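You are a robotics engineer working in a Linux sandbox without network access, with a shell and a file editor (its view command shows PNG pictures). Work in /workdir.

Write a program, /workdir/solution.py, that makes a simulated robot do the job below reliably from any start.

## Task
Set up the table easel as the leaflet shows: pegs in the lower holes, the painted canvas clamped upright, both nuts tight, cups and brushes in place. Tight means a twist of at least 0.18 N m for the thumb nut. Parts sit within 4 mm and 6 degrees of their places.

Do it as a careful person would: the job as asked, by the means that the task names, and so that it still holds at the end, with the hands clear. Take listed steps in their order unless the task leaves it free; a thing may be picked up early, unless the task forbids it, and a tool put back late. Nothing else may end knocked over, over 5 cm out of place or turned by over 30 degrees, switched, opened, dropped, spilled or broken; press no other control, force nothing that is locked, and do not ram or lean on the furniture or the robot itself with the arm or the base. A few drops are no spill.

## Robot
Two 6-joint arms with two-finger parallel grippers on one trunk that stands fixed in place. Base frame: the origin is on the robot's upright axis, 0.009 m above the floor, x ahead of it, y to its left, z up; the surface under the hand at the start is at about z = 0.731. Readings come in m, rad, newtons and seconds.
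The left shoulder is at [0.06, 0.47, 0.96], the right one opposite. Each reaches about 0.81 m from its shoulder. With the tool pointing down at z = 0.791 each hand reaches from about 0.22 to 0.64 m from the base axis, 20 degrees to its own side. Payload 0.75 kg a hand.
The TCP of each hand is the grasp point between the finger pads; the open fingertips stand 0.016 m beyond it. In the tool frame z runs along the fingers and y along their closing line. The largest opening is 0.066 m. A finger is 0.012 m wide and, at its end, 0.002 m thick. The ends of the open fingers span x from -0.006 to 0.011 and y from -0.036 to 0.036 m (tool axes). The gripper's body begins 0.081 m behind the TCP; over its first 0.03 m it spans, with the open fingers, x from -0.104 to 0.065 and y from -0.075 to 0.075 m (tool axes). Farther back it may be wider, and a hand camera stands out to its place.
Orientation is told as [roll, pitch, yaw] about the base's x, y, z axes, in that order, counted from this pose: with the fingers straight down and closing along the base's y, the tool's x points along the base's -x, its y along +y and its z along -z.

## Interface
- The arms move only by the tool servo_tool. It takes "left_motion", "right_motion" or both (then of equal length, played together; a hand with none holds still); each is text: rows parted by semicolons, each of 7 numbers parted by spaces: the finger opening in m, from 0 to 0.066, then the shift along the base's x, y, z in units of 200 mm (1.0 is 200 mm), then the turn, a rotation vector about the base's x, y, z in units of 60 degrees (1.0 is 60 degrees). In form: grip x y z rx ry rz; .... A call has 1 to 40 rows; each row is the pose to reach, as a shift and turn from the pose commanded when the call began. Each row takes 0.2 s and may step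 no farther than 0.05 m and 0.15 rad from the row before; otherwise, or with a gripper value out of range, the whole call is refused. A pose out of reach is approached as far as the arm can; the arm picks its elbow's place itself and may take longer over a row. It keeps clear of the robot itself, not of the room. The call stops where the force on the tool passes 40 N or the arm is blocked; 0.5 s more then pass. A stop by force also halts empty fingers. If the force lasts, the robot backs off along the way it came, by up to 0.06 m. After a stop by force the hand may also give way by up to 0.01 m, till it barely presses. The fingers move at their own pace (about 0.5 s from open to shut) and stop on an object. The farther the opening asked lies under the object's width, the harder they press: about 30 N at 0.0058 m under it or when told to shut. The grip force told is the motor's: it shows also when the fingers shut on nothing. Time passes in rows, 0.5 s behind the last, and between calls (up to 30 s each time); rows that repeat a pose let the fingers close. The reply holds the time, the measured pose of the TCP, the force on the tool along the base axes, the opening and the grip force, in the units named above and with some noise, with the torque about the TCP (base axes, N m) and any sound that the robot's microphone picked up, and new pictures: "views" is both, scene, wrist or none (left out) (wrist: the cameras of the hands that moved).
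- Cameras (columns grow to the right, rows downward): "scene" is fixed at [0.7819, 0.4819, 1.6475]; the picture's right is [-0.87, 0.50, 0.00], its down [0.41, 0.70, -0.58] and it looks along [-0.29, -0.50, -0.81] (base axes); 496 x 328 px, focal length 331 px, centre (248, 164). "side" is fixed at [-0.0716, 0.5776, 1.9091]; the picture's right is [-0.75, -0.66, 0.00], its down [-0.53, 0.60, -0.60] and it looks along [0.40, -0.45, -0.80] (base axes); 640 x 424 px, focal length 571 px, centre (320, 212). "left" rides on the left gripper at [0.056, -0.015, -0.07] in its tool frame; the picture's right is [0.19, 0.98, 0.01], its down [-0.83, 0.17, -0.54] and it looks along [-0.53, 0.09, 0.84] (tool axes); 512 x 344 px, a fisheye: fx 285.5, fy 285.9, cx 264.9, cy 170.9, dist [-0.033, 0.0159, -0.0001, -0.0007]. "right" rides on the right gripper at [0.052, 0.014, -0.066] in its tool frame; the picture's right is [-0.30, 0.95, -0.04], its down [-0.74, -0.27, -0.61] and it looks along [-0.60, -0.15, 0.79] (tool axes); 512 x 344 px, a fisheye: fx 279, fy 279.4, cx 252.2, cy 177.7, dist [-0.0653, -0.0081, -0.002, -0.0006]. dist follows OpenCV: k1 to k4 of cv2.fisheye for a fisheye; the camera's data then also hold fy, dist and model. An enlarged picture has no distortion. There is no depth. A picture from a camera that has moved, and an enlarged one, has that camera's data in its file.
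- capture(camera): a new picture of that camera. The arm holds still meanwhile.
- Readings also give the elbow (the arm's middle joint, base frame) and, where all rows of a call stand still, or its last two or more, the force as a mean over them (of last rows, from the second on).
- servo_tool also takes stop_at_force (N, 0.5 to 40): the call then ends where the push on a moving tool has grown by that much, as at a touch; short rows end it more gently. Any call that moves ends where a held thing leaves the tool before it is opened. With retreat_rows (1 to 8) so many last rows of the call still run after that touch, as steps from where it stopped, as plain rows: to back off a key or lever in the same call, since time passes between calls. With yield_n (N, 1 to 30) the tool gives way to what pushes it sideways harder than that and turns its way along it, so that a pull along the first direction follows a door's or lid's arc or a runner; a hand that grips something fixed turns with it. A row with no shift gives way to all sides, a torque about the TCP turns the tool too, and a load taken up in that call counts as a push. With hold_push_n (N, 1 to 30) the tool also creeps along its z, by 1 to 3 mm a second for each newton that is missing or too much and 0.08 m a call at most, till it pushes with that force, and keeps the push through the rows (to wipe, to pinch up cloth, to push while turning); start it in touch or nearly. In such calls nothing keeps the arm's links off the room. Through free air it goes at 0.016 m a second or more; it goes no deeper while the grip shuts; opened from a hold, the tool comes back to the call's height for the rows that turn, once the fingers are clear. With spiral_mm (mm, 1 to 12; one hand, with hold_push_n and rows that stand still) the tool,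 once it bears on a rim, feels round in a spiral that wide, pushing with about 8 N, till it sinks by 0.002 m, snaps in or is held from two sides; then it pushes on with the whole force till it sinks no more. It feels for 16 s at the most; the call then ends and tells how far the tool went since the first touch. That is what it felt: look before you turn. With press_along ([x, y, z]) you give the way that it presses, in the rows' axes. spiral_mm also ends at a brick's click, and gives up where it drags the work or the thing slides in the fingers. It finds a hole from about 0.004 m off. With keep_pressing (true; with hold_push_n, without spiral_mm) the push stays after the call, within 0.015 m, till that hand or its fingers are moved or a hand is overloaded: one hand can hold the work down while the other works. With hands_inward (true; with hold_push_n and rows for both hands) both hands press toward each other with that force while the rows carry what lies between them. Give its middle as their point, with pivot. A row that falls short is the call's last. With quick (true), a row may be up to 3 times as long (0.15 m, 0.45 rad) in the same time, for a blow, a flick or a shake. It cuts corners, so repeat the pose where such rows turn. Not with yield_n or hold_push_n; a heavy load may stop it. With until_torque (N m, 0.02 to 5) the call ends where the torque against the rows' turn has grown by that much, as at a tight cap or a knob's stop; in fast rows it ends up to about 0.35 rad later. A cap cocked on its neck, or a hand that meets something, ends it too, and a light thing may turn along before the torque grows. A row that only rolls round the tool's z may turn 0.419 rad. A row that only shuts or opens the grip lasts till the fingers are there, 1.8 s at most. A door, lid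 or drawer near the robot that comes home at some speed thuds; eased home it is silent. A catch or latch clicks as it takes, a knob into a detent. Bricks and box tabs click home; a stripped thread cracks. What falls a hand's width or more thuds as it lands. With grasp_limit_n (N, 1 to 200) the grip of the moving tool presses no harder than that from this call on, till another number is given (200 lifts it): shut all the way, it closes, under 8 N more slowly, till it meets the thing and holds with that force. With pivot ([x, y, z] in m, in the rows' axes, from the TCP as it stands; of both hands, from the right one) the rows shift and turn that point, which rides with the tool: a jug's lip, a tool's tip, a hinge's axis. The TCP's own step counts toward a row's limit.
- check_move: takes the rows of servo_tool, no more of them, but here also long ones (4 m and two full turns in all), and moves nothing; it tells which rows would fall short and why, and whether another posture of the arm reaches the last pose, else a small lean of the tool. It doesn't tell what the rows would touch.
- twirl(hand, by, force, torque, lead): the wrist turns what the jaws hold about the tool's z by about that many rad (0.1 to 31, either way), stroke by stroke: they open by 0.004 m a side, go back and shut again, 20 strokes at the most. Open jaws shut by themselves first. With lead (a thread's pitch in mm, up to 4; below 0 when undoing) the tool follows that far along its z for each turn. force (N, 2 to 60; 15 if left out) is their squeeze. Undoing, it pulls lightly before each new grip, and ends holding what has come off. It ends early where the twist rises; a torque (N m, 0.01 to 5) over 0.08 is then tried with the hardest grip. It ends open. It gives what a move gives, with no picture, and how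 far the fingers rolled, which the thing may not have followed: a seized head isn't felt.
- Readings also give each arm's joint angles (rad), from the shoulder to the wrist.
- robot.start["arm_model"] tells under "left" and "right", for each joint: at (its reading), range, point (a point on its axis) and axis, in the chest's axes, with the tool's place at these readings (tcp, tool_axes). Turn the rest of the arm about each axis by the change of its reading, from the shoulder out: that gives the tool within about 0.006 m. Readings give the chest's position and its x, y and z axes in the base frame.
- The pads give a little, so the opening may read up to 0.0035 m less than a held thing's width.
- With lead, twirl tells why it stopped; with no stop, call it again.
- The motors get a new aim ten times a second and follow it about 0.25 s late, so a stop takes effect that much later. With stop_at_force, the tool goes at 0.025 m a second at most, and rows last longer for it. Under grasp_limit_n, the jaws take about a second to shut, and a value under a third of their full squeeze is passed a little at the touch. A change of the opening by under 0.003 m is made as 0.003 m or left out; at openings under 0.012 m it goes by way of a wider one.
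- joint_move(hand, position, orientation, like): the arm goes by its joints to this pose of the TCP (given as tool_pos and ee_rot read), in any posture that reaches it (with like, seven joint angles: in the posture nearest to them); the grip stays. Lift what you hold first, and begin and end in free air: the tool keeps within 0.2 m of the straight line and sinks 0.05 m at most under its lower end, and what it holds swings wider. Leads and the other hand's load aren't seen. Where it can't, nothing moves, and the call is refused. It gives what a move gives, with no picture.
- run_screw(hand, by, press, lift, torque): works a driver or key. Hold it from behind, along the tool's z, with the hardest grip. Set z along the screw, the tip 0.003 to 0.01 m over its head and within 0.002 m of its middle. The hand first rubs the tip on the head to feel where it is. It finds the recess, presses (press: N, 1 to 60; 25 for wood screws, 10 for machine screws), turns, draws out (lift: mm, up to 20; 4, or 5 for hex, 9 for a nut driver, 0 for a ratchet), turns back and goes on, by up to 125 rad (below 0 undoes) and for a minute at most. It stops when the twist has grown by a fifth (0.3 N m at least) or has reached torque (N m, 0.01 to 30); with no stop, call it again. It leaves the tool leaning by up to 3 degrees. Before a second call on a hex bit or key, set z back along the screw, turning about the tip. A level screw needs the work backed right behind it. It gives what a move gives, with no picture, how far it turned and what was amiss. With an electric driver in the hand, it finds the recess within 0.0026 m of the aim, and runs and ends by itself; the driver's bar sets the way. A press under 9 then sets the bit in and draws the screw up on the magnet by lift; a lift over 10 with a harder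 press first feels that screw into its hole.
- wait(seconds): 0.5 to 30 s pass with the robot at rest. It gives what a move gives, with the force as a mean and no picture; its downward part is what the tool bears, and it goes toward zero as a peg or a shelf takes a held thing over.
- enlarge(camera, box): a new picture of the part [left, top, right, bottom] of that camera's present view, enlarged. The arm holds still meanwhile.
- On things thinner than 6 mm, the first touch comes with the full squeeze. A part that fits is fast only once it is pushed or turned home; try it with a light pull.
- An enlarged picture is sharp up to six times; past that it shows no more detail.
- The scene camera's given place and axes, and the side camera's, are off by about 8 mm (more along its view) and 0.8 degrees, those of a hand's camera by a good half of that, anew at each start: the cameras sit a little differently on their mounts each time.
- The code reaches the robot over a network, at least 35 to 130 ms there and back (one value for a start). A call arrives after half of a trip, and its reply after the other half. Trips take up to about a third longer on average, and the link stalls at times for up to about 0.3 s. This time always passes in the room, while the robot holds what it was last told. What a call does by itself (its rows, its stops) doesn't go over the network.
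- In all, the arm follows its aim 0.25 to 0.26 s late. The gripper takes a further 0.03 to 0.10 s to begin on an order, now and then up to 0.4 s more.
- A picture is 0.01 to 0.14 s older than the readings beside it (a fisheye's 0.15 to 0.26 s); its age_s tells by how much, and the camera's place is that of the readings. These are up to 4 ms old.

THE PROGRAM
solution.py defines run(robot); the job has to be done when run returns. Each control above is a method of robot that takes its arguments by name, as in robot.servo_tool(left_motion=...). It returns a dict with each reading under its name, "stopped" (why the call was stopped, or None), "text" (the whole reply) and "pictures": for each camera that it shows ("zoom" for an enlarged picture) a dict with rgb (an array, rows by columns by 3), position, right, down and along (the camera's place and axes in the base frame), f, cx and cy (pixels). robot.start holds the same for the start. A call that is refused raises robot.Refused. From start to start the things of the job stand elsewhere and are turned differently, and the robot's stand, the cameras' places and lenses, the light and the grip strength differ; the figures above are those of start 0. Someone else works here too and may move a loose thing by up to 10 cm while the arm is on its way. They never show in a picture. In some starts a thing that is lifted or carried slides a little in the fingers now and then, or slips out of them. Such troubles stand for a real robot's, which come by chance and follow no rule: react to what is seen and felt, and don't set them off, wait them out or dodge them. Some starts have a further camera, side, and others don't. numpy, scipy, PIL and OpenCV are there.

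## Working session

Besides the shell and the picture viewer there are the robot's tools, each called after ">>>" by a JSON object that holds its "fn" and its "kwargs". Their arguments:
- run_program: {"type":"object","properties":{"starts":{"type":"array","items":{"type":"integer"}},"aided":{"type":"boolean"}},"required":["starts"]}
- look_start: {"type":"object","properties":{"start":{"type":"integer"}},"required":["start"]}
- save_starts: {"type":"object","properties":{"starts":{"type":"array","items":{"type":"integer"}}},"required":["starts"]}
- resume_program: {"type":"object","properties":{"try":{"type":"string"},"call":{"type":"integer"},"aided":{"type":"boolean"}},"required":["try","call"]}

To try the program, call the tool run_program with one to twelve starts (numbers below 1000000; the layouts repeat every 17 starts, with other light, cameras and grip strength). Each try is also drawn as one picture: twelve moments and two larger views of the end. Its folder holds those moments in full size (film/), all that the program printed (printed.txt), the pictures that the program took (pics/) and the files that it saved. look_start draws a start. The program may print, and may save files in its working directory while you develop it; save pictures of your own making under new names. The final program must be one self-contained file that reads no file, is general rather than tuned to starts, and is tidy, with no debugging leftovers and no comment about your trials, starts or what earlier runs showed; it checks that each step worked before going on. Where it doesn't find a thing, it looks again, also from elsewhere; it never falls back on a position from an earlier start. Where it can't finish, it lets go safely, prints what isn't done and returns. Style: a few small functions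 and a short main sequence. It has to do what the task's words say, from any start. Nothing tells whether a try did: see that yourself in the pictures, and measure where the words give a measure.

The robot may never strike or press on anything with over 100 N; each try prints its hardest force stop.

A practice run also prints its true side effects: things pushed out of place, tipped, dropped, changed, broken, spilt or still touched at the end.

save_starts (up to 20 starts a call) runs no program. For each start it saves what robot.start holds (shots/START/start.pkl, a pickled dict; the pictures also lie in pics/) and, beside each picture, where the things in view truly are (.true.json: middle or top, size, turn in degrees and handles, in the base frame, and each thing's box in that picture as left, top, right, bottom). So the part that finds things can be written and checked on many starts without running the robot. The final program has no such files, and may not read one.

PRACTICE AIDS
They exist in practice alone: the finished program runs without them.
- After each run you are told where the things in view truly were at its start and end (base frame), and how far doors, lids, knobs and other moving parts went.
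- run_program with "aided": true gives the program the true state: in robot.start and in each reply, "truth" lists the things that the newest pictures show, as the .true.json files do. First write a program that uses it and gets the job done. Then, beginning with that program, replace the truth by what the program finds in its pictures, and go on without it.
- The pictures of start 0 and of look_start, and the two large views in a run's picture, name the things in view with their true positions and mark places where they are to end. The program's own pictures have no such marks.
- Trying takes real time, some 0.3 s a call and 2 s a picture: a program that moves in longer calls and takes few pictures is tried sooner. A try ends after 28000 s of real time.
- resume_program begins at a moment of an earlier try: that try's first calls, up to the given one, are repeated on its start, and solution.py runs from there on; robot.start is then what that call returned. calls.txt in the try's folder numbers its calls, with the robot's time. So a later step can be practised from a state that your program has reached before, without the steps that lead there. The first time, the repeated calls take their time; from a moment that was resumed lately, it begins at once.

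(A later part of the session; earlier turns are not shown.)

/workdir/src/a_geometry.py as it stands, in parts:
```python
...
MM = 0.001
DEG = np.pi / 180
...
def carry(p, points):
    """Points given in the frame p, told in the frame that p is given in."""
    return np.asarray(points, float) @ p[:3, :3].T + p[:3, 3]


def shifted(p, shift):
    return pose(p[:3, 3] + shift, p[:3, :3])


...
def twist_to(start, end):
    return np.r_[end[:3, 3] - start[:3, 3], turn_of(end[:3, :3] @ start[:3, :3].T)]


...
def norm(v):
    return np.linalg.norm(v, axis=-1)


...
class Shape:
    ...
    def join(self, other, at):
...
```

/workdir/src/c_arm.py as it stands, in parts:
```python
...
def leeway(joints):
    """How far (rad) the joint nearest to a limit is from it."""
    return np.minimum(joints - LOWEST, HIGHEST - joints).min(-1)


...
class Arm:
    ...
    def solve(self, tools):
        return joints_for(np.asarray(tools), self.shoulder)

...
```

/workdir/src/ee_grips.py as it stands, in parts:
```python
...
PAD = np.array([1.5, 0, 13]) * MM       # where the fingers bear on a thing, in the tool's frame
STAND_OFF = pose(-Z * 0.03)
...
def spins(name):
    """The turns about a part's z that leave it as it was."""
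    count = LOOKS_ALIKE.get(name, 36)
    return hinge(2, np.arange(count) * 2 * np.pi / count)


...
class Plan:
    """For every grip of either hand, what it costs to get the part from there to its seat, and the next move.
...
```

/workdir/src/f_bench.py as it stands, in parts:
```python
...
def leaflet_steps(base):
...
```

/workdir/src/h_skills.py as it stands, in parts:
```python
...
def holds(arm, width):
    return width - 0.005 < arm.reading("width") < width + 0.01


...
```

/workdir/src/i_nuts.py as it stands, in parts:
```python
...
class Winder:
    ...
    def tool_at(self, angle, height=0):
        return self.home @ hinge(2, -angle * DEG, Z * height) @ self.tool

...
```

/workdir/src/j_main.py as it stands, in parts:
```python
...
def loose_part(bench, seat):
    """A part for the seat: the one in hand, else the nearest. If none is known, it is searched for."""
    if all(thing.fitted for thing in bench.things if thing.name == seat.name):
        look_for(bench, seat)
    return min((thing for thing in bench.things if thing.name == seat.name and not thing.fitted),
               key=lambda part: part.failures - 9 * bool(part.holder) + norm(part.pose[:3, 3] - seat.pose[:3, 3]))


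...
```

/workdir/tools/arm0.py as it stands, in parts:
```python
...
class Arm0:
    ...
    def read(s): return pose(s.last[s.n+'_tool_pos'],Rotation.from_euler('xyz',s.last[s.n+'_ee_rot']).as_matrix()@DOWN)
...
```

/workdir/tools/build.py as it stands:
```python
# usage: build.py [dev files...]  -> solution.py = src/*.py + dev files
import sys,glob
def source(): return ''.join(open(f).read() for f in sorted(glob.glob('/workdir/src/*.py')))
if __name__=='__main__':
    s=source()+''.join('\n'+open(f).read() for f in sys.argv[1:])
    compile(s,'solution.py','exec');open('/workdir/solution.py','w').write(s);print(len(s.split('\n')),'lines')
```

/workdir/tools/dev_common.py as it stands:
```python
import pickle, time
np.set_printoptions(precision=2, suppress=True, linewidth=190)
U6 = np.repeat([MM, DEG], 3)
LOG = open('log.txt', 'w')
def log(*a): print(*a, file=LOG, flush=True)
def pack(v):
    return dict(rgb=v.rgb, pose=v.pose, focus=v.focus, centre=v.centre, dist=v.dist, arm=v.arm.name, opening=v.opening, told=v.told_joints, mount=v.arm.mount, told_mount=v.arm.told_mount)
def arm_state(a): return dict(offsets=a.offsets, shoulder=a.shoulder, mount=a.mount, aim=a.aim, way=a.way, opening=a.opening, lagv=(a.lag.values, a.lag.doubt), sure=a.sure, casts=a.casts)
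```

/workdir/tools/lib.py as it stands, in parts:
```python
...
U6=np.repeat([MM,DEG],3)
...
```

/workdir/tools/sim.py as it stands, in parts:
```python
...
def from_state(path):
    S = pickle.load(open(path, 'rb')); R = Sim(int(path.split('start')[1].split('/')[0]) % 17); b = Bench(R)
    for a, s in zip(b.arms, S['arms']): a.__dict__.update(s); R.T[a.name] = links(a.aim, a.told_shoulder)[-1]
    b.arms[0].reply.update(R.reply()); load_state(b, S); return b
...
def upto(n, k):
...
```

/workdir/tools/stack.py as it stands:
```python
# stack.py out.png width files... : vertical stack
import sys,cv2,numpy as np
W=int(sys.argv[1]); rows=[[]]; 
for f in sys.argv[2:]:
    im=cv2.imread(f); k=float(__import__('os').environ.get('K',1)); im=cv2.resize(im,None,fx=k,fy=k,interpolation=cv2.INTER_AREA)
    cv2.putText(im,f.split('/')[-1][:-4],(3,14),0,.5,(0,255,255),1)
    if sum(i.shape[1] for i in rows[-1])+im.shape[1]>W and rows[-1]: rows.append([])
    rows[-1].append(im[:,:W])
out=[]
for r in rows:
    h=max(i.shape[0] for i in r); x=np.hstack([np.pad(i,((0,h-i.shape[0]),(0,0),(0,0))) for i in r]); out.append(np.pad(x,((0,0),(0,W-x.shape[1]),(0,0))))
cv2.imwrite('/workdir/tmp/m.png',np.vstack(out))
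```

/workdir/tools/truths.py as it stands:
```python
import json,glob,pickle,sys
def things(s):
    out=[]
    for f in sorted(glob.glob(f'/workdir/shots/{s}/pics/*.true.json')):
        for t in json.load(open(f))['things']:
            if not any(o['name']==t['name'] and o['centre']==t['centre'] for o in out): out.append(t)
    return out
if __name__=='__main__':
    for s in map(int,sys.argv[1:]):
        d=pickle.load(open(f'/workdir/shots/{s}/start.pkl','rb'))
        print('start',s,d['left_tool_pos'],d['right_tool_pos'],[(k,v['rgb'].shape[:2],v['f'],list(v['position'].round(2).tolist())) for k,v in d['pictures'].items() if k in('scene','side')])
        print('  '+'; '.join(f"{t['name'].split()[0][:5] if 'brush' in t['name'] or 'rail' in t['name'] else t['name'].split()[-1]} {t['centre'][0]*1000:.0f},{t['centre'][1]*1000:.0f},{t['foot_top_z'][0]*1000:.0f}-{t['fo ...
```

```bash
cd /workdir && ls tools; cat tools/full.sh; cat tools/dev_trace.py 2>/dev/null | head -220
```

```text
arm0.py
build.py
calib_geo.py
dev_common.py
dev_measure.py
dev_setup.py
dev_survey.py
dev_trace.py
ed.py
embed.py
full.sh
geo0.py
go.sh
holds.py
last.sh
lib.py
lib0.py
mont.py
resume.py
sim.py
sinks.py
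stack.py
stitch.py
sum.sh
sups.py
truths.py
#!/bin/bash
cd /workdir; python tools/build.py tools/dev_common.py tools/dev_setup.py tools/dev_trace.py $@
import sys, traceback, resource
MAIN = Bench
BENCH = []
def now(): return f"[{BENCH[0].arms[0].robot.n} t{BENCH[0].arms[0].reply['time_s']:.0f} cpu{time.process_time():.0f}]"
def callers(): return [f.name for f in traceback.extract_stack() if f.name not in ('wrap', 'callers', '<genexpr>', '<lambda>')]
def wrap(owner, name):
    def deco(g):
        f = getattr(owner, name) if owner else globals()[name]
        def wrap(*a, **k): return g(f, *a, **k)
        setattr(owner, name, wrap) if owner else globals().__setitem__(name, wrap)
    return deco
@wrap(Trouble, '__init__')
def _(f, e, *a): f(e, *a); log('  TROUBLE', now(), a, [c for c in callers() if c != '_'][-6:])
@wrap(Bench, '__init__')
def _(f, b, r): BENCH[:] = [b]; f(b, r)
@wrap(Bench, 'refit')
def _(g, b, th, views, *a, **k):
    f = g(b, th, views, *a, **k); C = [c for c in callers() if c not in ('_', 'update', 'judge')]
    if 'likeliest' in C: return f
    if f.support < .68 or C[-1] in ('misplacement', 'line_up', 'update_hold'): show(views, [(th.shape, f.pose)], C[-1] + '_' + th.name)
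    if f.support < .62 or C[-1] in ('misplacement', 'update_hold'): pickle.dump(dict(tag=C[-1], result=f.pose, views=[dict(pack(v), free=v.free, cast=v.cast, doubt=v.doubt) for v in views], name=th.name, pose=th.pose, a=a, k=k, things=[(t.name, t.pose) for t in b.things if t is not th], mat=b.mat.pose), open(f'fit{SHOTS[0]:03d}.pkl', 'wb'))
    log('   ', SHOTS[0], C[-1], th.name, 'moved', (twist_to(th.pose, f.pose) / U6).round(1), 'sup', round(f.support, 2), f.count, round(f.merit, 2)); return f
@wrap(Bench, 'register')
def _(f, b, views, seat, part):
    if seat.name in ('nut', 'peg') and len(views) == 3: pickle.dump(dict(views=[dict(pack(v), free=v.free, cast=v.cast, doubt=v.doubt) for v in views], name=part.name, pose=part.pose, seat=seat.local, things=[(t.name, t.pose) for t in b.things if t is not part], mat=b.mat.pose), open(f'reg{SHOTS[0]:03d}.pkl', 'wb'))
    p = [v.pose[:3, 3].copy() for v in views]; f(b, views, seat, part); log('    register', *[f'{((v.pose[:3, 3] - q) / MM).round(1)}~{(np.diag(v.doubt)[:2] ** .5 / MM).round(1)}' for v, q in zip(views, p)])
@wrap(None, 'likeliest')
def _(f, b, g, name, *a):
    s, t = f(b, g, name, *a); log('  likeliest', name, a, round(s, 2), (t.pose[:3, 3] / MM).round(), round(yaw_of(t.pose) / DEG), 'tilt', round(np.arccos(min(t.pose[2, 2], 1)) / DEG)); return s, t
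@wrap(Plan, '__init__')
def _(f, p, b, part, seat):
    f(p, b, part, seat); a, g = p.holds[p.first]; m = p.moves.get(p.first, [None])[0]
    log('  plan', now(), part.name, round(p.cost, 2), a.name, 'pad', (carry(g.tool, PAD) / MM).round(), 'z', g.tool[:3, 2], 'y', g.tool[:3, 1].round(), 'seat' if m is seat else ('stand', m.local[:3, 3].round(3).tolist()) if isinstance(m, Seat) else m)
@wrap(Descent, 'sink')
def _(f, d, aside, force=0):
    p = d.place / MM; r = f(d, aside, force); log('    sink', (np.array(aside) / MM).round(1), force, p.round(1), '->', (d.place / MM).round(1), (twist_to(d.at, d.part.pose)[3:] @ d.axes / DEG).round(1), 'F', (d.arm.reading('wrist_force') @ d.axes).round(), 'w', round(d.arm.reading('width') / MM, 1), d.arm.reading('grasp_force'), now()); return r
@wrap(None, 'misplacement')
def _(f, b, arm, part, seat):
    r = f(b, arm, part, seat); log('  MISPLACED', part.name, (r / MM).round(1), 'tilt', round(np.arccos(min(1, part.pose[:3, 2] @ seat.pose[:3, 2])) / DEG, 1)); return r
@wrap(Winder, 'swing')
def _(f, w, *a, **k):
    r = f(w, *a, **k)
    if k:
        w.count = getattr(w, 'count', 0) + 1
        if not r or a[1] == 2 or w.count % 6 == 1: log('    stroke', w.count, w.arm.name, w.span, a, k['until_torque'], 'STOP' if not r else '', round(w.angle), ((carry(inverse(w.tool_at(w.angle)) @ w.arm.pose, PAD) - PAD) @ w.tool[:3, :3].T / MM).round(1), 'T', (w.arm.reading('ft_torque') @ w.home[:3, 2]).round(2), 'F', (w.arm.reading('wrist_force') @ w.home[:3, :3]).round(), w.arm.reading('width'), now())
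    return r
@wrap(None, 'install')
def _(f, b, seat, *a):
    k = sum(t.fitted for t in b.things); save(b, f's{k}'); log('STEP', k, seat.name, now()); return f(b, seat, *a)
@wrap(None, 'tighten')
def _(f, b, *a): save(b, f'n{sum(t.fitted for t in b.things) - 1}'); return f(b, *a)
@wrap(None, 'withdraw')
def _(f, b):
    save(b, 'end'); f(b); print('fitted', sum(t.fitted for t in b.things), now(), 'MB', resource.getrusage(0).ru_maxrss // 1000)
@wrap(None, 'take_stock')
def _(f, b, *a):
    E = np.array([twist_to(b.base.pose, v.pose @ s) / U6 for v, s, k in b.sightings]); log('SURVEY', len(E), np.sqrt((E ** 2).mean(0)), now()); f(b, *a)
@wrap(None, 'run')
def _(f, robot):
    try:
        if 'STATE' not in globals(): return f(Counted(robot))
        b = resumed(robot); S = leaflet_steps(b.base)
        for t in b.things:
            if t.holder is b.base: t.seat = min((s for s in S if s.name == t.name), key=lambda s: norm(s.pose[:3, 3] - t.pose[:3, 3]))
        try:
            for k in KS:
                part = next((t for t in b.things if t.fitted and t.seat is S[k]), None) or install(b, S[k])
                if part.name == 'nut': tighten(b, part, S[k])
        except Trouble as e: print(e)
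        withdraw(b)
    except Exception: log(traceback.format_exc()); raise
```

```bash
cd /workdir && ls runs/045_start1/pics/*.png | sed -n 36,56p | tr '\n' ' '; K=1 python tools/stack.py 1420 runs/045_start1/film/07_275s.png runs/045_start1/film/08_341s.png runs/045_start1/pics/152_zoom.png runs/045_start1/pics/158_zoom.png; cat tools/sim.py
```

```text
runs/045_start1/pics/134_zoom.png runs/045_start1/pics/137_zoom.png runs/045_start1/pics/140_zoom.png runs/045_start1/pics/144_zoom.png runs/045_start1/pics/147_zoom.png runs/045_start1/pics/152_zoom.png runs/045_start1/pics/155_zoom.png runs/045_start1/pics/158_zoom.png runs/045_start1/pics/162_zoom.png runs/045_start1/pics/165_zoom.png runs/045_start1/pics/169_zoom.png runs/045_start1/pics/173_zoom.png runs/045_start1/pics/182_zoom.png runs/045_start1/pics/189_zoom.png runs/045_start1/pics/196_zoom.png runs/045_start1/pics/200_zoom.png runs/045_start1/pics/203_zoom.png runs/045_start1/pics/206_zoom.png runs/045_start1/pics/209_zoom.png runs/045_start1/pics/213_zoom.png runs/045_start1/pics/216_zoom.png # kinematics-only stand-in for the robot
exec(open('/workdir/tools/lib.py').read())
import truths
def log(*a): print(*a, flush=True)
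exec(open('/workdir/tools/dev_setup.py').read())
class Sim:
    Refused = RuntimeError
    def __init__(s, n):
        s.start = fake(n).start; s.n = 0; s.t = 0; s.width = {}
        s.T = {h: pose(s.start[h + '_tool_pos'], Rotation.from_euler('xyz', s.start[h + '_ee_rot']).as_matrix() @ TOOL_DOWN) for h in ('left', 'right')}; s.w = dict(left=.066, right=.066)
    def reply(s):
        s.n += 1; r = dict(stopped=None, time_s=s.t)
        for h, T in s.T.items(): r.update({h + '_tool_pos': T[:3, 3], h + '_ee_rot': Rotation.from_matrix(T[:3, :3] @ TOOL_DOWN).as_euler('xyz'), h + '_width': s.w[h]})
        return r
    def servo_tool(s, **k):
        for h in s.T:
            if h + '_motion' in k:
                rows = np.array([r.split() for r in k[h + '_motion'].split(';')], float); d = rows[:, 1:] * np.repeat([.2, np.pi / 3], 3)
                Ts = [s.T[h]] + [nudged(s.T[h], x) for x in d]; st = np.array([twist_to(a, b) for a, b in zip(Ts, Ts[1:])])
                assert len(rows) <= 40 and norm(st[:, :3]).max() < .05 and norm(st[:, 3:]).max() < .15, st
                s.T[h] = Ts[-1]; s.w[h] = rows[-1, 0] or s.width.get(h, 0); s.t += .5 + .2 * len(rows)
        return s.reply()
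    def joint_move(s, hand, position, orientation, like=None):
        s.T[hand] = pose(position, Rotation.from_euler('xyz', orientation).as_matrix() @ TOOL_DOWN); s.t += .8; return s.reply()
    def wait(s, seconds): return s.reply()
Lag.__call__ = lambda s, j, w: np.zeros(6)
Lag.learn = lambda *a: None
class Blank:
    def __init__(s, a): s.pose = a.pose @ a.mount; s.arm = a
Arm.picture = lambda a, box=None: Blank(a)
Bench.zoom = lambda b, a, p: Blank(a)
class Good:
    def __init__(s, t): s.pose, s.support = t.pose, 1
Bench.refit = lambda b, t, *a, **k: Good(t)
Bench.register = lambda *a: None
_take = take
def take(bench, arm, part, grip, at): arm.robot.width[arm.name] = grip.width; return _take(bench, arm, part, grip, at)
_plan = Plan.__init__
def plan_init(p, b, part, seat):
    t = time.time(); _plan(p, b, part, seat); a, g = p.holds[p.first]; m = p.moves.get(p.first, [None])[0]
    if VERBOSE: log('  plan', part.name, round(p.cost, 2), a.name, 'pad', carry(g.tool, PAD) / MM, 'z', g.tool[:3, 2], 'y', g.tool[:3, 1], 'seat' if m is seat else 'stand' if isinstance(m, Seat) else m, round(time.time() - t, 1), 's')
Plan.__init__ = plan_init
VERBOSE = True
def from_state(path):
    S = pickle.load(open(path, 'rb')); R = Sim(int(path.split('start')[1].split('/')[0]) % 17); b = Bench(R)
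    for a, s in zip(b.arms, S['arms']): a.__dict__.update(s); R.T[a.name] = links(a.aim, a.told_shoulder)[-1]
    b.arms[0].reply.update(R.reply()); load_state(b, S); return b
def locate(b, part): b.look_twice(b.arm_for(part), part.corners(0.012), [part])
def from_truth(n):
    R = Sim(n); b = Bench(R); tr = truths.things(n)
    base = next(t for t in tr if t['name'] == 'easel base'); b.floor = base['foot_top_z'][0]; b.base.pose = shifted(true_pose(base), Z * FEET * MM)
    mat = pickle.load(open('/workdir/tmp/mats.pkl', 'rb'))[n] if n != 13 else flat_pose(.46, .05, b.floor, 0)
    b.mat = Thing('mat', MAT, mat); b.furniture = [b.mat] + b.furniture + surroundings(mat); b.unexplored = []
    b.things = [b.base] + [Thing(kind_of(t['name']), SHAPES[kind_of(t['name'])], true_pose(t)) for t in tr if kind_of(t['name']) in SHAPES]
    return b
_lower = Descent.run
def lower(d): _lower(d); d.arm.slide(d.at @ inverse(d.part.local))
Descent.run = lower
def upto(n, k):
    b = from_truth(n); S = leaflet_steps(b.base)
    for j, seat in enumerate(S[:k + 1]):
        if j == 9: nut0 = next(t for t in b.things if t.name == 'nut').pose
        if j == 10: b.things.append(Thing('nut', SHAPES['nut'], nut0))
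        part = loose_part(b, seat)
        if j < k: part.holder, part.local, part.fitted = b.base, seat.local, True
    return b, part, S[k]
```

View /workdir/tmp/m.png

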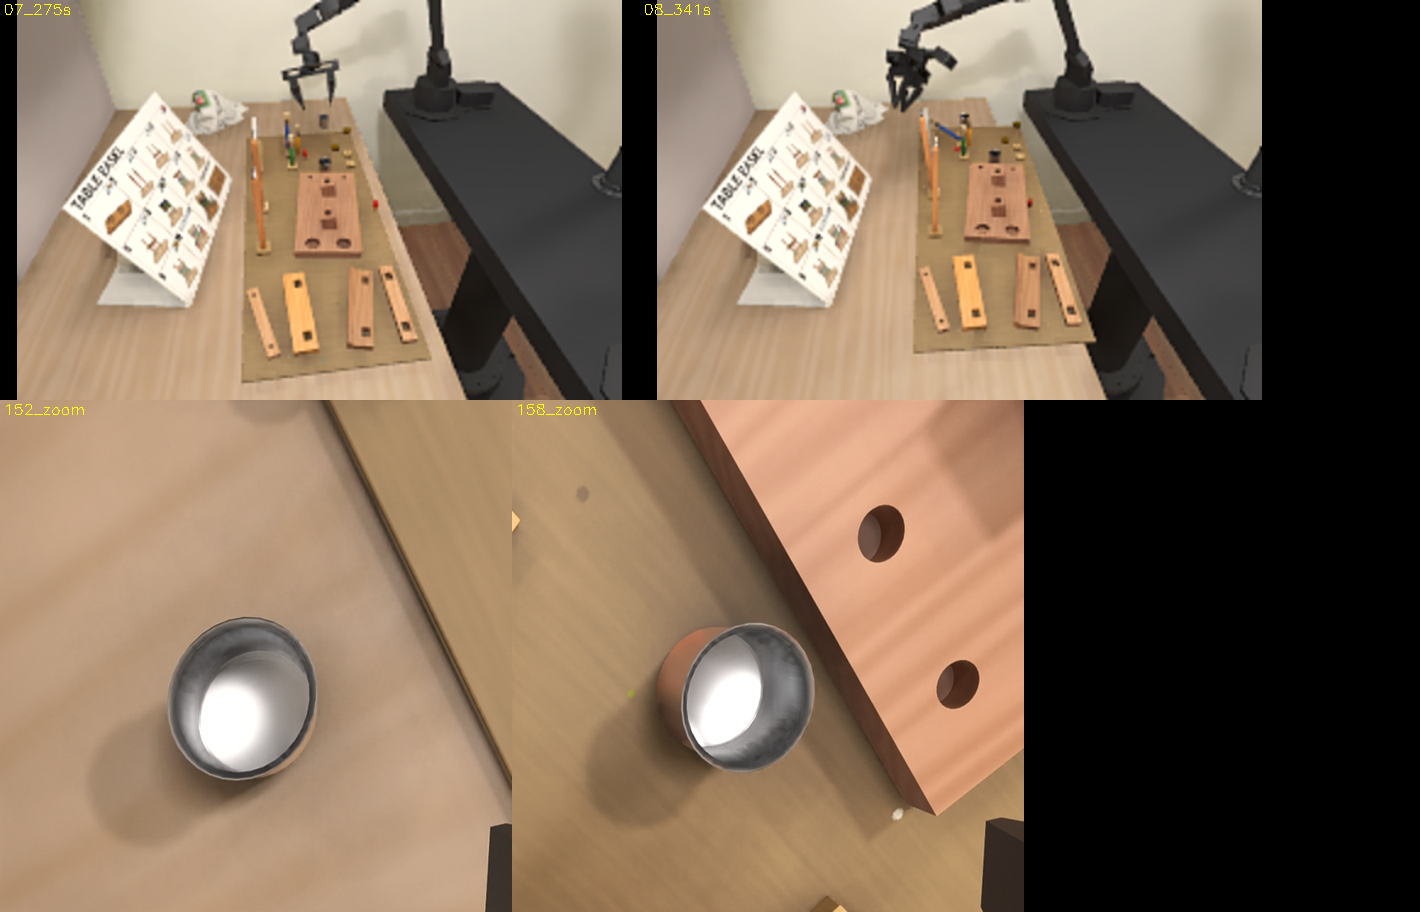

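```bash
cd /workdir && K=0.7 python tools/stack.py 1420 runs/045_start1/pics/{165,169,173,182,189,196,200}_zoom.png runs/045_start1/film/09_434s.png; cat tools/dev_common.py tools/dev_setup.py | head -90
```

```text
import pickle, time
np.set_printoptions(precision=2, suppress=True, linewidth=190)
U6 = np.repeat([MM, DEG], 3)
LOG = open('log.txt', 'w')
def log(*a): print(*a, file=LOG, flush=True)
def pack(v):
    return dict(rgb=v.rgb, pose=v.pose, focus=v.focus, centre=v.centre, dist=v.dist, arm=v.arm.name, opening=v.opening, told=v.told_joints, mount=v.arm.mount, told_mount=v.arm.told_mount)
def arm_state(a): return dict(offsets=a.offsets, shoulder=a.shoulder, mount=a.mount, aim=a.aim, way=a.way, opening=a.opening, lagv=(a.lag.values, a.lag.doubt), sure=a.sure, casts=a.casts)
def true_pose(t): return flat_pose(*t['centre'][:2], t['foot_top_z'][0], t['yaw'] * DEG)
def kind_of(n): return {'easel upright':'upright','rest peg':'peg','picture ledge':'ledge','top clamp':'clamp','painted canvas':'canvas','dipper cup':'cup','thumb nut':'nut','easel base':'base'}.get(n,n.replace('stencil ',''))
class Counted:
    def __init__(s, robot, n=0): s.robot, s.n, s.start, s.talk = robot, n, robot.start, False
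    def __getattr__(s, k):
        f = getattr(s.robot, k)
        if k == 'Refused': return f
        def call(**kw):
            s.n += 1; r = f(**kw)
            if r.get('truth'): s.truth = r['truth']
            if k not in ('capture', 'enlarge') and (r.get('stopped') or s.talk or any(l and not l.startswith(('left', 'right', 'chest', 'time', 'stops so far')) for l in r['text'].split('\n'))): 'torque grew' in str(r.get('stopped')) or log('CALL', s.n, k, [l[:300] for l in r['text'].split('\n') if not l.startswith(('left', 'right', 'chest', 'pic', 'time'))])
            return r
        return call
def resumed(robot):
    R = Counted(robot, STATE['call'])
    R.start = dict(robot.start, pictures={n: R.capture(camera=n)['pictures'][n] for n in ('left', 'right')})
    R.start.update({k: v for k, v in R.wait(seconds=.5).items() if k != 'pictures'})
    b = MAIN(R)
    for a, s in zip(b.arms, STATE['arms']): a.__dict__.update(s)
    for a in b.arms:
        if hasattr(a, 'lagv'): a.lag.values, a.lag.doubt = a.lagv
    if 'things' in STATE:
        load_state(b, STATE)
    else:
        tr = STATE['truth']; W = shifted(STATE['base'], -Z * FEET * MM) @ inverse(true_pose(tr[0]))
        b.base = Thing('base', BASE, STATE['base']); b.floor = b.base.pose[2, 3] - FEET * MM
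        b.things = [b.base] + [Thing(kind_of(t['name']), SHAPES[kind_of(t['name'])], W @ true_pose(t)) for t in tr[1:]]
        b.furniture += [slab((0.2, -1, 0), (1, 1, b.floor)), slab((max(t.pose[0, 3] for t in b.things if t.name == 'upright') + .05, -.2, 0), (1, .2, 1.02))]
    return b
def load_state(b, S):
    mk = lambda n, boxes, local: Thing(n, BASE if n == 'base' else MAT if n == 'mat' else SHAPES[n] if n in SHAPES else shape_of(boxes), local)
    b.things = [mk(n, bx, l) for n, bx, l, h in S['things']]; b.furniture = [mk(n, bx, l) for n, bx, l in S['furniture']]
    for t, (n, bx, l, h) in zip(b.things, S['things']): t.holder = None if h is None else (b.arms + b.things)[h]
    for t, f in zip(b.things, S.get('fitted', [t.holder is b.things[0] for t in b.things])): t.fitted = f
    b.base = b.things[0]; b.floor = S['floor']; b.__dict__.update(S.get('more', {})); b.unexplored = []
    if b.furniture[0].name != 'mat': b.furniture.insert(0, Thing('mat', MAT, flat_pose(.505, -.036, b.floor, -3 * DEG)))
    b.mat = b.furniture[0]
def shape_of(boxes): s = Shape(); s.boxes = [x[:2] for x in boxes]; return s
def save(b, tag):
    R = b.arms[0].robot
    pickle.dump(dict(call=R.n, arms=[arm_state(a) for a in b.arms], floor=b.floor, fitted=[t.fitted for t in b.things], things=[(t.name, t.shape.boxes, t.local, (b.arms + b.things).index(t.holder) if t.holder else None) for t in b.things], furniture=[(t.name, t.shape.boxes, t.local) for t in b.furniture], more={k: getattr(b, k) for k in ('done',) if hasattr(b, k)}), open(f'state_{tag}.pkl', 'wb'))
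    log('STATE', tag, 'call', R.n, 'time', b.arms[0].reply['time_s'])
SHOTS = [0]
def show(views, items, tag):
    ims = []
    for v in views:
        im = v.rgb[..., ::-1].copy(); im[v.free == 0] = im[v.free == 0] * .8 + (40, 0, 0)
        for sh, T in items:
            eye = carry(inverse(T), v.pose[:3, 3]); p = sh.outline(eye)[0]; p = p[~sh.hides(eye, p)]
            for u in v.pixels(carry(T, p)):
                if abs(u).max() < 3000: cv2.circle(im, tuple((u * 4).round().astype(int).tolist()), 3, (0, 255, 0), -1, cv2.LINE_AA, 2)
        ims.append(cv2.resize(im, (im.shape[1] * 440 // im.shape[0], 440), interpolation=cv2.INTER_AREA))
    SHOTS[0] += 1; cv2.imwrite(f'v{SHOTS[0]:03d}_{tag}.jpg'.replace(' ', ''), np.hstack(ims))
```

View /workdir/tmp/m.png

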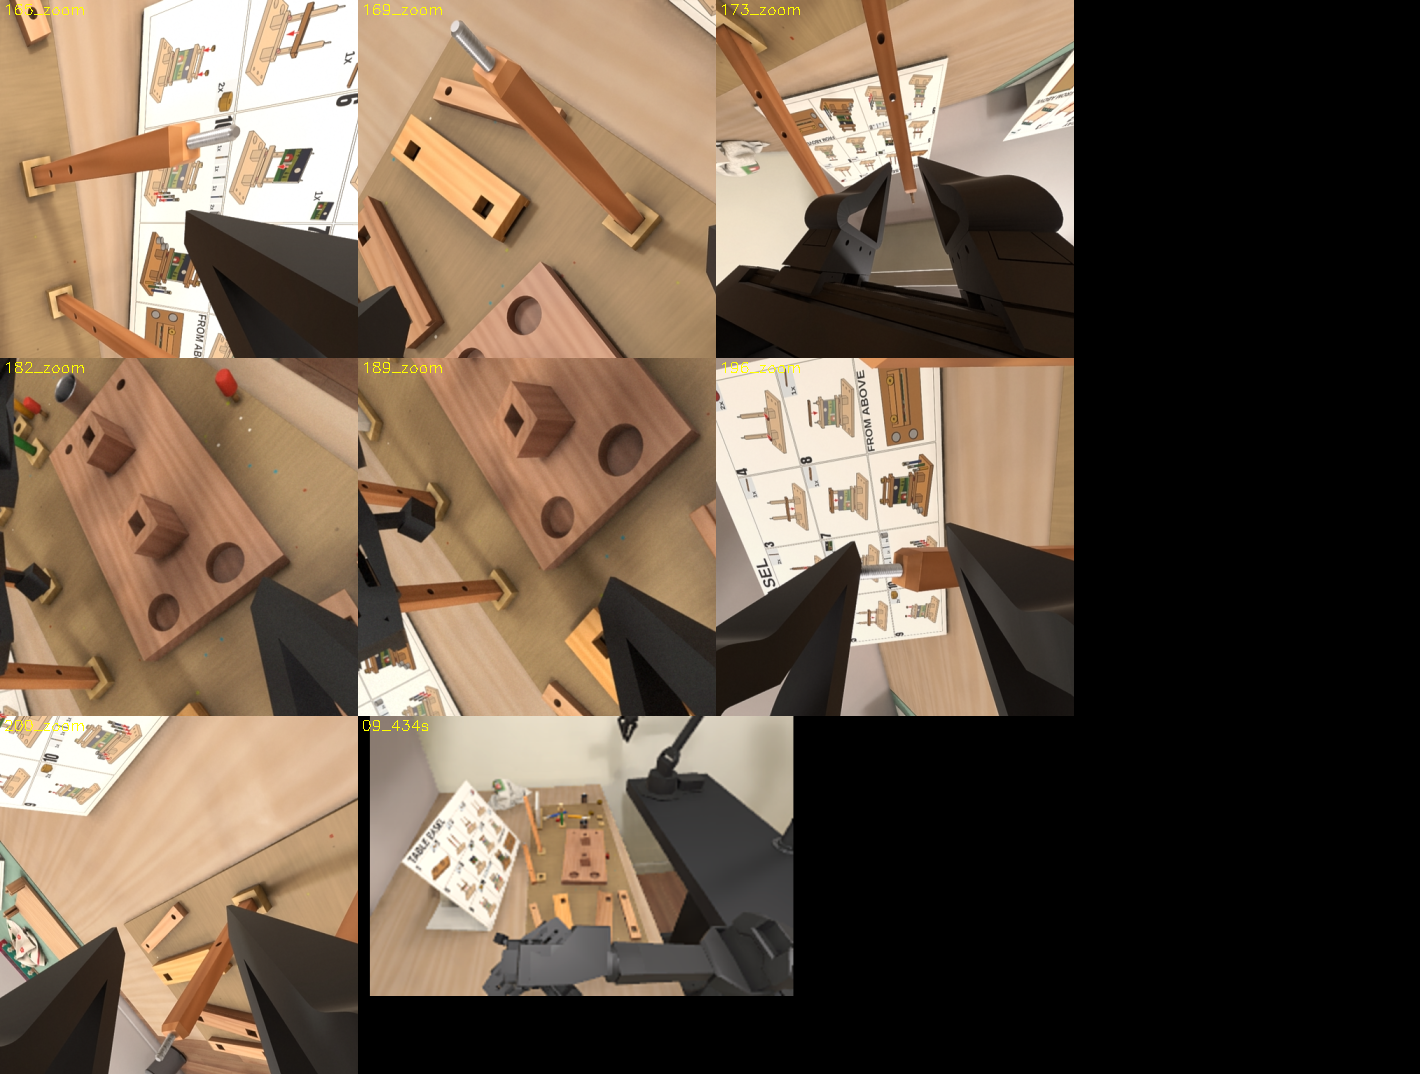

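```bash
cd /workdir && cat tools/go.sh tools/resume.py | head -30; cat > tmp/a1.py <<'E'
exec(open('/workdir/tools/sim.py').read())
b = from_state('runs/045_start1/state_s0.pkl'); S = leaflet_steps(b.base)
part = loose_part(b, S[0]); print(part.pose)
p = Plan(b, part, S[0]); arm, g = p.holds[p.first]; at = p.picks[p.first]
print(twist_to(part.pose, at)/U6)
T = at @ g.tool
for t in (T @ STAND_OFF, T, shifted(T, Z*.01), shifted(T, Z*.02), shifted(T, Z*.04)):
    q = arm.solve(t); print(q, leeway(q), (arm.tool_at(q)-t)[:3,3], q - arm.offsets)
print(arm.offsets)
E
python tmp/a1.py; python - <<'E'
import pickle
s=pickle.load(open('/workdir/shots/1/start.pkl','rb'))
print(s['arm_model']['right']['range'], s['arm_model']['right']['at'])
E
```

```text
#!/bin/bash
# go.sh TRY tag "steps"
echo "KS = [$3]" > /workdir/tmp/ks.py
python /workdir/tools/resume.py $1 $2 tools/dev_trace.py tmp/ks.py $4
# usage: resume.py TRYDIR tag devfile...   builds solution.py for resuming
import sys,pickle,subprocess,glob
sys.path.insert(0,'/workdir/tools')
from embed import embed
d=glob.glob(f'/workdir/runs/{sys.argv[1]}*')[0]
if sys.argv[2]=='survey':
    S=pickle.load(open(d+'/survey.pkl','rb')); S={k:S[k] for k in('base','arms','truth')}; S['call']=85
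else: S=pickle.load(open(f'{d}/state_{sys.argv[2]}.pkl','rb'))
embed(S); subprocess.run(['python','/workdir/tools/build.py','tools/dev_common.py','tmp/state.py','tools/dev_setup.py']+sys.argv[3:]); print('try',d.split('/')[-1],'call',S['call'])
[[ 0.03 -1.    0.01  0.64]
 [ 1.    0.03  0.01 -0.01]
 [-0.01  0.01  1.    0.74]
 [ 0.    0.    0.    1.  ]]
  plan upright 5.6 left pad [  0.    -7.61 157.53] z [ 0.   -0.95 -0.31] y [1. 0. 0.] seat 3.2 s
[-0.35 -4.32  0.13 -1.89 -0.02 -5.69]
[-0.89  0.99  0.91  1.46  0.71 -1.76] 0.1845740587421163 [0. 0. 0.] [-0.89  0.98  0.91  1.41  0.7  -1.75]
[-0.86  1.12  0.68  1.35  0.69 -1.59] 0.051569373083323766 [ 0.  0. -0.] [-0.86  1.11  0.68  1.29  0.68 -1.59]
[-0.86  1.1   0.68  1.32  0.7  -1.57] 0.06685065511245791 [0. 0. 0.] [-0.86  1.1   0.67  1.27  0.69 -1.56]
[-0.86  1.09  0.67  1.3   0.7  -1.54] 0.08092440825264147 [0. 0. 0.] [-0.86  1.08  0.67  1.25  0.69 -1.53]
[-0.86  1.06  0.65  1.25  0.71 -1.47] 0.10522358553805788 [0. 0. 0.] [-0.86  1.06  0.65  1.2   0.7  -1.46]
[ 0.    0.    0.    0.06  0.01 -0.01]
[[-3.05433, 3.05433], [-1.81514, 1.22173], [0.0, 0.0], [0.03491, 3.10669], [-3.05433, 3.05433], [-1.8326, 2.19911], [-3.05433, 3.05433]] [0.04363, -0.1295, 0.0, 1.73241, 0.00035, 1.55177, 0.04084]
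```

```bash
cd /workdir && cp solution.py tmp/solution_045.py && cat > solution.py <<'E'
def run(robot):
    print(robot.start['text'])
    for t in robot.start.get('truth', []):
        if 'upright' in t['name']: print(t)
    r = robot.capture(camera='right')
    r = robot.capture(camera='scene')
    for t in r.get('truth', []):
        if 'upright' in t['name']: print(t)
    r = robot.enlarge(camera='scene', box=[140,40,340,240])
E
```

```text
(no output)
```

>>> {"fn": "resume_program", "kwargs": {"try": "045_start1", "call": 149, "aided": true}}

```text
start 1: the program ran to its end; ended at 308 s after 3 calls; force stops 0; side effects: easel post0 is still touched; picture: runs/046_start1/film.png
truly, at the start (base frame, m): easel base middle [0.466, -0.111, 0.777], turned -100.0 degrees; easel upright middle [0.633, -0.015, 0.864], turned 88.0 degrees; rest peg middle [0.344, -0.102, 0.763], turned -111.0 degrees; easel upright middle [0.627, -0.155, 0.864], turned 88.0 degrees; rest peg middle [0.488, -0.358, 0.763], turned -129.0 degrees; cross rail middle [0.379, 0.175, 0.753], turned 88.0 degrees; picture ledge middle [0.453, 0.174, 0.757], turned 76.0 degrees; top clamp middle [0.574, 0.167, 0.756], turned 91.0 degrees; head rail middle [0.647, 0.174, 0.752], turned -78.0 degrees; painted canvas middle [0.628, -0.39, 0.796], turned 88.0 degrees; dipper cup middle [0.441, -0.288, 0.765], turned 114.0 degrees; dipper cup middle [0.396, -0.554, 0.759], turned 34.0 degrees; blue stencil brush middle [0.531, -0.43, 0.807], turned 90.0 degrees; green stencil brush middle [0.531, -0.321, 0.802], turned 120.0 degrees; yellow stencil brush middle [0.504, -0.392, 0.797], turned -60.0 degrees; thumb nut middle [0.389, -0.398, 0.754], turned 12.0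 degrees
truly, at the end (base frame, m): easel base middle [0.466, -0.111, 0.777], turned -100.0 degrees; easel upright middle [0.632, -0.018, 0.864], turned 91.0 degrees; rest peg middle [0.344, -0.102, 0.763], turned -111.0 degrees; easel upright middle [0.627, -0.155, 0.864], turned 88.0 degrees; rest peg middle [0.488, -0.358, 0.763], turned -129.0 degrees; cross rail middle [0.379, 0.175, 0.753], turned 88.0 degrees; picture ledge middle [0.453, 0.174, 0.757], turned 76.0 degrees; top clamp middle [0.574, 0.167, 0.756], turned 91.0 degrees; head rail middle [0.647, 0.174, 0.752], turned -78.0 degrees; painted canvas middle [0.628, -0.39, 0.796], turned 88.0 degrees; dipper cup middle [0.441, -0.288, 0.765], turned 114.0 degrees; dipper cup middle [0.396, -0.554, 0.759], turned 34.0 degrees; blue stencil brush middle [0.531, -0.43, 0.807], turned 90.0 degrees; green stencil brush middle [0.531, -0.321, 0.802], turned 120.0 degrees; yellow stencil brush middle [0.504, -0.392, 0.797], turned -60.0 degrees; thumb nut middle [0.33, -0.491, 0.754], turned -78.0 degrees
time_s: 307.7
left_tool_pos: [0.273, 0.5103, 1.0888]
left_ee_rot: [-0.051, -0.028, -0.011]
left_wrist_force: [2.6, -0.6, 0.9]
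left_ft_torque: [0.0, -0.09, -0.03]
left_width: 0.066
left_grasp_force: 0.1
left_joint angles: [-0.237, -0.475, 0.0, 1.932, 0.056, 1.672, -0.244]
left_elbow: [-0.0221, 0.45, 1.2542]
right_tool_pos: [0.6358, -0.0225, 0.9109]
right_ee_rot: [-0.003, -1.225, 0.026]
right_wrist_force: [6.9, 6.8, -9.0]
right_ft_torque: [0.2, -0.16, -0.06]
right_width: 0.0168
right_grasp_force: 33.2
right_joint angles: [0.852, 1.112, 0.0, 0.663, -1.286, 0.81, 1.522]
right_elbow: [0.254, -0.2481, 1.039]
right joints allow a turn about the tool's z of: [1.571, -4.538]
chest position: [0.0002, 0.0, 0.96]
chest axes: [[1.0, 0.0, -0.0001], [0.0, 1.0, 0.0], [0.0001, 0.0, 1.0]]
{'name': 'easel upright', 'centre': [0.632, -0.018, 0.864], 'size': [0.018, 0.014, 0.235], 'yaw': 91.0, 'tilt': 2, 'foot_top_z': [0.746, 0.982]}
{'name': 'easel upright', 'centre': [0.627, -0.155, 0.864], 'size': [0.018, 0.014, 0.235], 'yaw': 88.0, 'tilt': 0, 'foot_top_z': [0.746, 0.981]}
{'name': 'easel upright', 'centre': [0.632, -0.018, 0.864], 'size': [0.018, 0.014, 0.235], 'yaw': 91.0, 'tilt': 2, 'foot_top_z': [0.746, 0.982]}
{'name': 'easel upright', 'centre': [0.627, -0.155, 0.864], 'size': [0.018, 0.014, 0.235], 'yaw': 88.0, 'tilt': 0, 'foot_top_z': [0.746, 0.981]}
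```

```bash
cd /workdir && cat tmp/s5.py; cat tools/lib.py | head -30; cat > tmp/s6.py <<'E'
import sys
exec(open('/workdir/tools/sim.py').read())
VERBOSE=False
for n in range(17):
    out=[]
    for k in map(int, sys.argv[1].split(',')):
        b, part, seat = upto(n, k); p = Plan(b, part, seat); a, g = p.holds[p.first]
        tw = min((twist_to(part.pose @ s, p.picks[p.first]) for s in spins(part.name)), key=lambda t: norm(t[3:]))
        m = p.moves.get(p.first, [None])[0]
        out.append(f"{part.name[:6]} {p.cost:.1f} {a.name[0]} pad{(carry(g.tool, PAD)/MM).round()} skew {norm(tw[3:])/DEG:.0f} {'seat' if m is seat else 'stand' if isinstance(m, Seat) else 'hand'}")
    print(n, ' | '.join(out), flush=True)
E
python tools/build.py; time python tmp/s6.py 0,1,6
```

```text
exec(open('/workdir/tools/sim.py').read())
VERBOSE=False
exec(sys.argv[2]) if len(sys.argv)>2 else 0
k=int(sys.argv[1]); out=[]
for n in range(17):
    b,part,seat=upto(n,k); t=time.time(); p=Plan(b,part,seat); h=p.first; note=f'{n}:{p.cost:.1f}'
    while h in p.moves and not isinstance(p.moves[h][0],Seat):
        h,at=p.moves[h]; note+=f'+h{(at[2,3]-b.floor)*100:.0f}'
    out.append(note)
print(' '.join(out))
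import sys,glob,pickle,os,time
sys.path[:0]=['/workdir/tools']
for _f in sorted(glob.glob('/workdir/src/*.py')): exec(compile(open(_f).read(),_f,'exec'))
from mont import mont
np.set_printoptions(precision=2,suppress=True,linewidth=190)
U6=np.repeat([MM,DEG],3)
class FakeRobot:
    def __init__(s,start): s.start=start
def fake(n=0): return FakeRobot(pickle.load(open(f'/workdir/shots/{n}/start.pkl','rb')))
def draw(v,items,scale=1,mask=True):
    im=v.rgb[...,::-1].copy()
    if mask: im[v.free==0]=im[v.free==0]*.7+(60,0,0)
    im=cv2.resize(im,None,fx=scale,fy=scale,interpolation=cv2.INTER_CUBIC)
    for sh,T in items:
        eye=carry(inverse(T),v.pose[:3,3]);p=sh.outline(eye)[0];p=p[~sh.hides(eye,p)]
        for u in v.pixels(carry(T,p)):
            if abs(u).max()<3000: cv2.circle(im,tuple(((u+.5)*scale*4-2).round().astype(int).tolist()),3,(0,255,0),-1,cv2.LINE_AA,2)
    return im
def true_pose(t): return flat_pose(*t['centre'][:2],t['foot_top_z'][0],t['yaw']*DEG)
def unpack(d):
    v=View(dict(rgb=d['rgb'],right=X,down=Y,along=Z,position=X,f=1,cx=0,cy=0));v.pose=d['pose'];v.focus=d['focus'];v.centre=d['centre'];v.dist=d['dist'];v.opening=d['opening'];v.told_joints=d['told'];v.name=d['arm'];v.mount=d['mount'];v.told_mount=d['told_mount']
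    mask_fingers(v,d['mount']);return v
def kind_of(n): return {'easel upright':'upright','rest peg':'peg','picture ledge':'ledge','top clamp':'clamp','painted canvas':'canvas','dipper cup':'cup','thumb nut':'nut','easel base':'base'}.get(n,n.replace('stencil ',''))

def run_views(d,first=0,count=16,state='end'):
    import json
    S=pickle.load(open(f'{d}/state_{state}.pkl','rb')); n=int(d.split('start')[-1]); b=Bench(fake(n)); V=[]
    for a,s in zip(b.arms,S['arms']): a.__dict__.update(s)
    b.floor=S['floor']; cams=['left']*3+['right']*8+['left']*5
    for f,c in list(zip([f for f in sorted(glob.glob(d+'/pics/*.png'),key=lambda f:int(os.path.basename(f).split('_')[0])) if '/000_' not in f],cams))[first:first+count]:
2048 lines
0 uprigh 1.6 l pad[  0.  -7. 111.] skew 0 seat | uprigh 1.3 r pad[  0.  -6. 110.] skew 0 seat | canvas 3.6 r pad[-37.   0.  84.] skew 3 seat
1 uprigh 4.0 r pad[  0.  -8. 158.] skew 3 seat | uprigh 1.0 r pad[ 0. -7. 66.] skew 0 seat | canvas 0.8 r pad[-1.  0. 84.] skew 0 seat
2 uprigh 0.9 l pad[ 0. -7. 66.] skew 0 seat | uprigh 1.4 l pad[ 0. -7. 66.] skew 0 seat | canvas 3.9 r pad[-59.   0.  85.] skew 0 hand
3 uprigh 1.0 l pad[ 0. -6. 65.] skew 0 seat | uprigh 1.2 r pad[ 0. -7. 66.] skew 0 seat | canvas 0.9 r pad[-1.  0. 84.] skew 0 seat
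4 uprigh 1.0 l pad[ 0. -7. 66.] skew 0 seat | uprigh 1.6 l pad[  0.  -7. 111.] skew 0 seat | canvas 4.7 r pad[-59.   0.  85.] skew 0 hand
5 uprigh 1.1 l pad[ 0.  7. 66.] skew 0 seat | uprigh 0.9 r pad[ 0. -7. 66.] skew 0 seat | canvas 0.5 r pad[-1.  0. 84.] skew 0 seat
6 uprigh 1.5 r pad[  0.  -7. 111.] skew 0 seat | uprigh 1.3 l pad[ 0. -6. 65.] skew 0 seat | canvas 0.7 r pad[ 1.  0. 84.] skew 0 seat
7 uprigh 0.9 l pad[ 0. -6. 65.] skew 0 seat | uprigh 1.2 r pad[ 0. -7. 66.] skew 0 seat | canvas 0.8 r pad[-1.  0. 84.] skew 0 seat
8 uprigh 1.0 r pad[ 0. -8. 68.] skew 0 seat | uprigh 1.5 r pad[  7.   0. 111.] skew 0 seat | canvas 0.5 r pad[ 0.  0. 84.] skew 0 seat
9 uprigh 0.9 l pad[ 7.  0. 66.] skew 0 seat | uprigh 1.8 r pad[  0.  -7. 156.] skew 0 seat | canvas 4.4 r pad[-59.   0.  85.] skew 0 hand
10 uprigh 1.0 l pad[ 0. -7. 66.] skew 0 seat | uprigh 1.1 r pad[ 0. -7. 66.] skew 0 seat | canvas 5.2 r pad[-37.   0.  84.] skew 6 seat
11 uprigh 1.5 l pad[  0.  -7. 111.] skew 0 seat | uprigh 0.9 r pad[ 0. -7. 66.] skew 0 seat | canvas 0.6 r pad[-1.  0. 84.] skew 0 seat
12 uprigh 1.2 r pad[  0.   6. 110.] skew 0 seat | uprigh 2.1 l pad[  0.  -6. 155.] skew 0 seat | canvas 0.7 r pad[ 1.  0. 84.] skew 0 seat
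13 uprigh 0.9 l pad[ 0. -7. 66.] skew 0 seat | uprigh 1.5 l pad[  0.  -7. 111.] skew 0 seat | canvas 4.4 r pad[-59.   0.  85.] skew 0 hand
14 uprigh 1.0 r pad[ 0. -6. 65.] skew 0 seat | uprigh 1.5 l pad[ 0. -6. 65.] skew 0 seat | canvas 0.5 r pad[ 0.  0. 84.] skew 0 seat
15 uprigh 1.1 l pad[ 0. -6. 65.] skew 0 seat | uprigh 1.3 r pad[ 0. -7. 66.] skew 0 seat | canvas 7.1 r pad[65.  0. 85.] skew 3 hand
16 uprigh 1.0 l pad[ 0. -8. 68.] skew 0 seat | uprigh 1.0 r pad[ 0. -7. 66.] skew 0 seat | canvas 0.8 r pad[-1.  0. 84.] skew 0 seat
real	0m57.428s
user	0m56.322s
sys	0m1.112s
```

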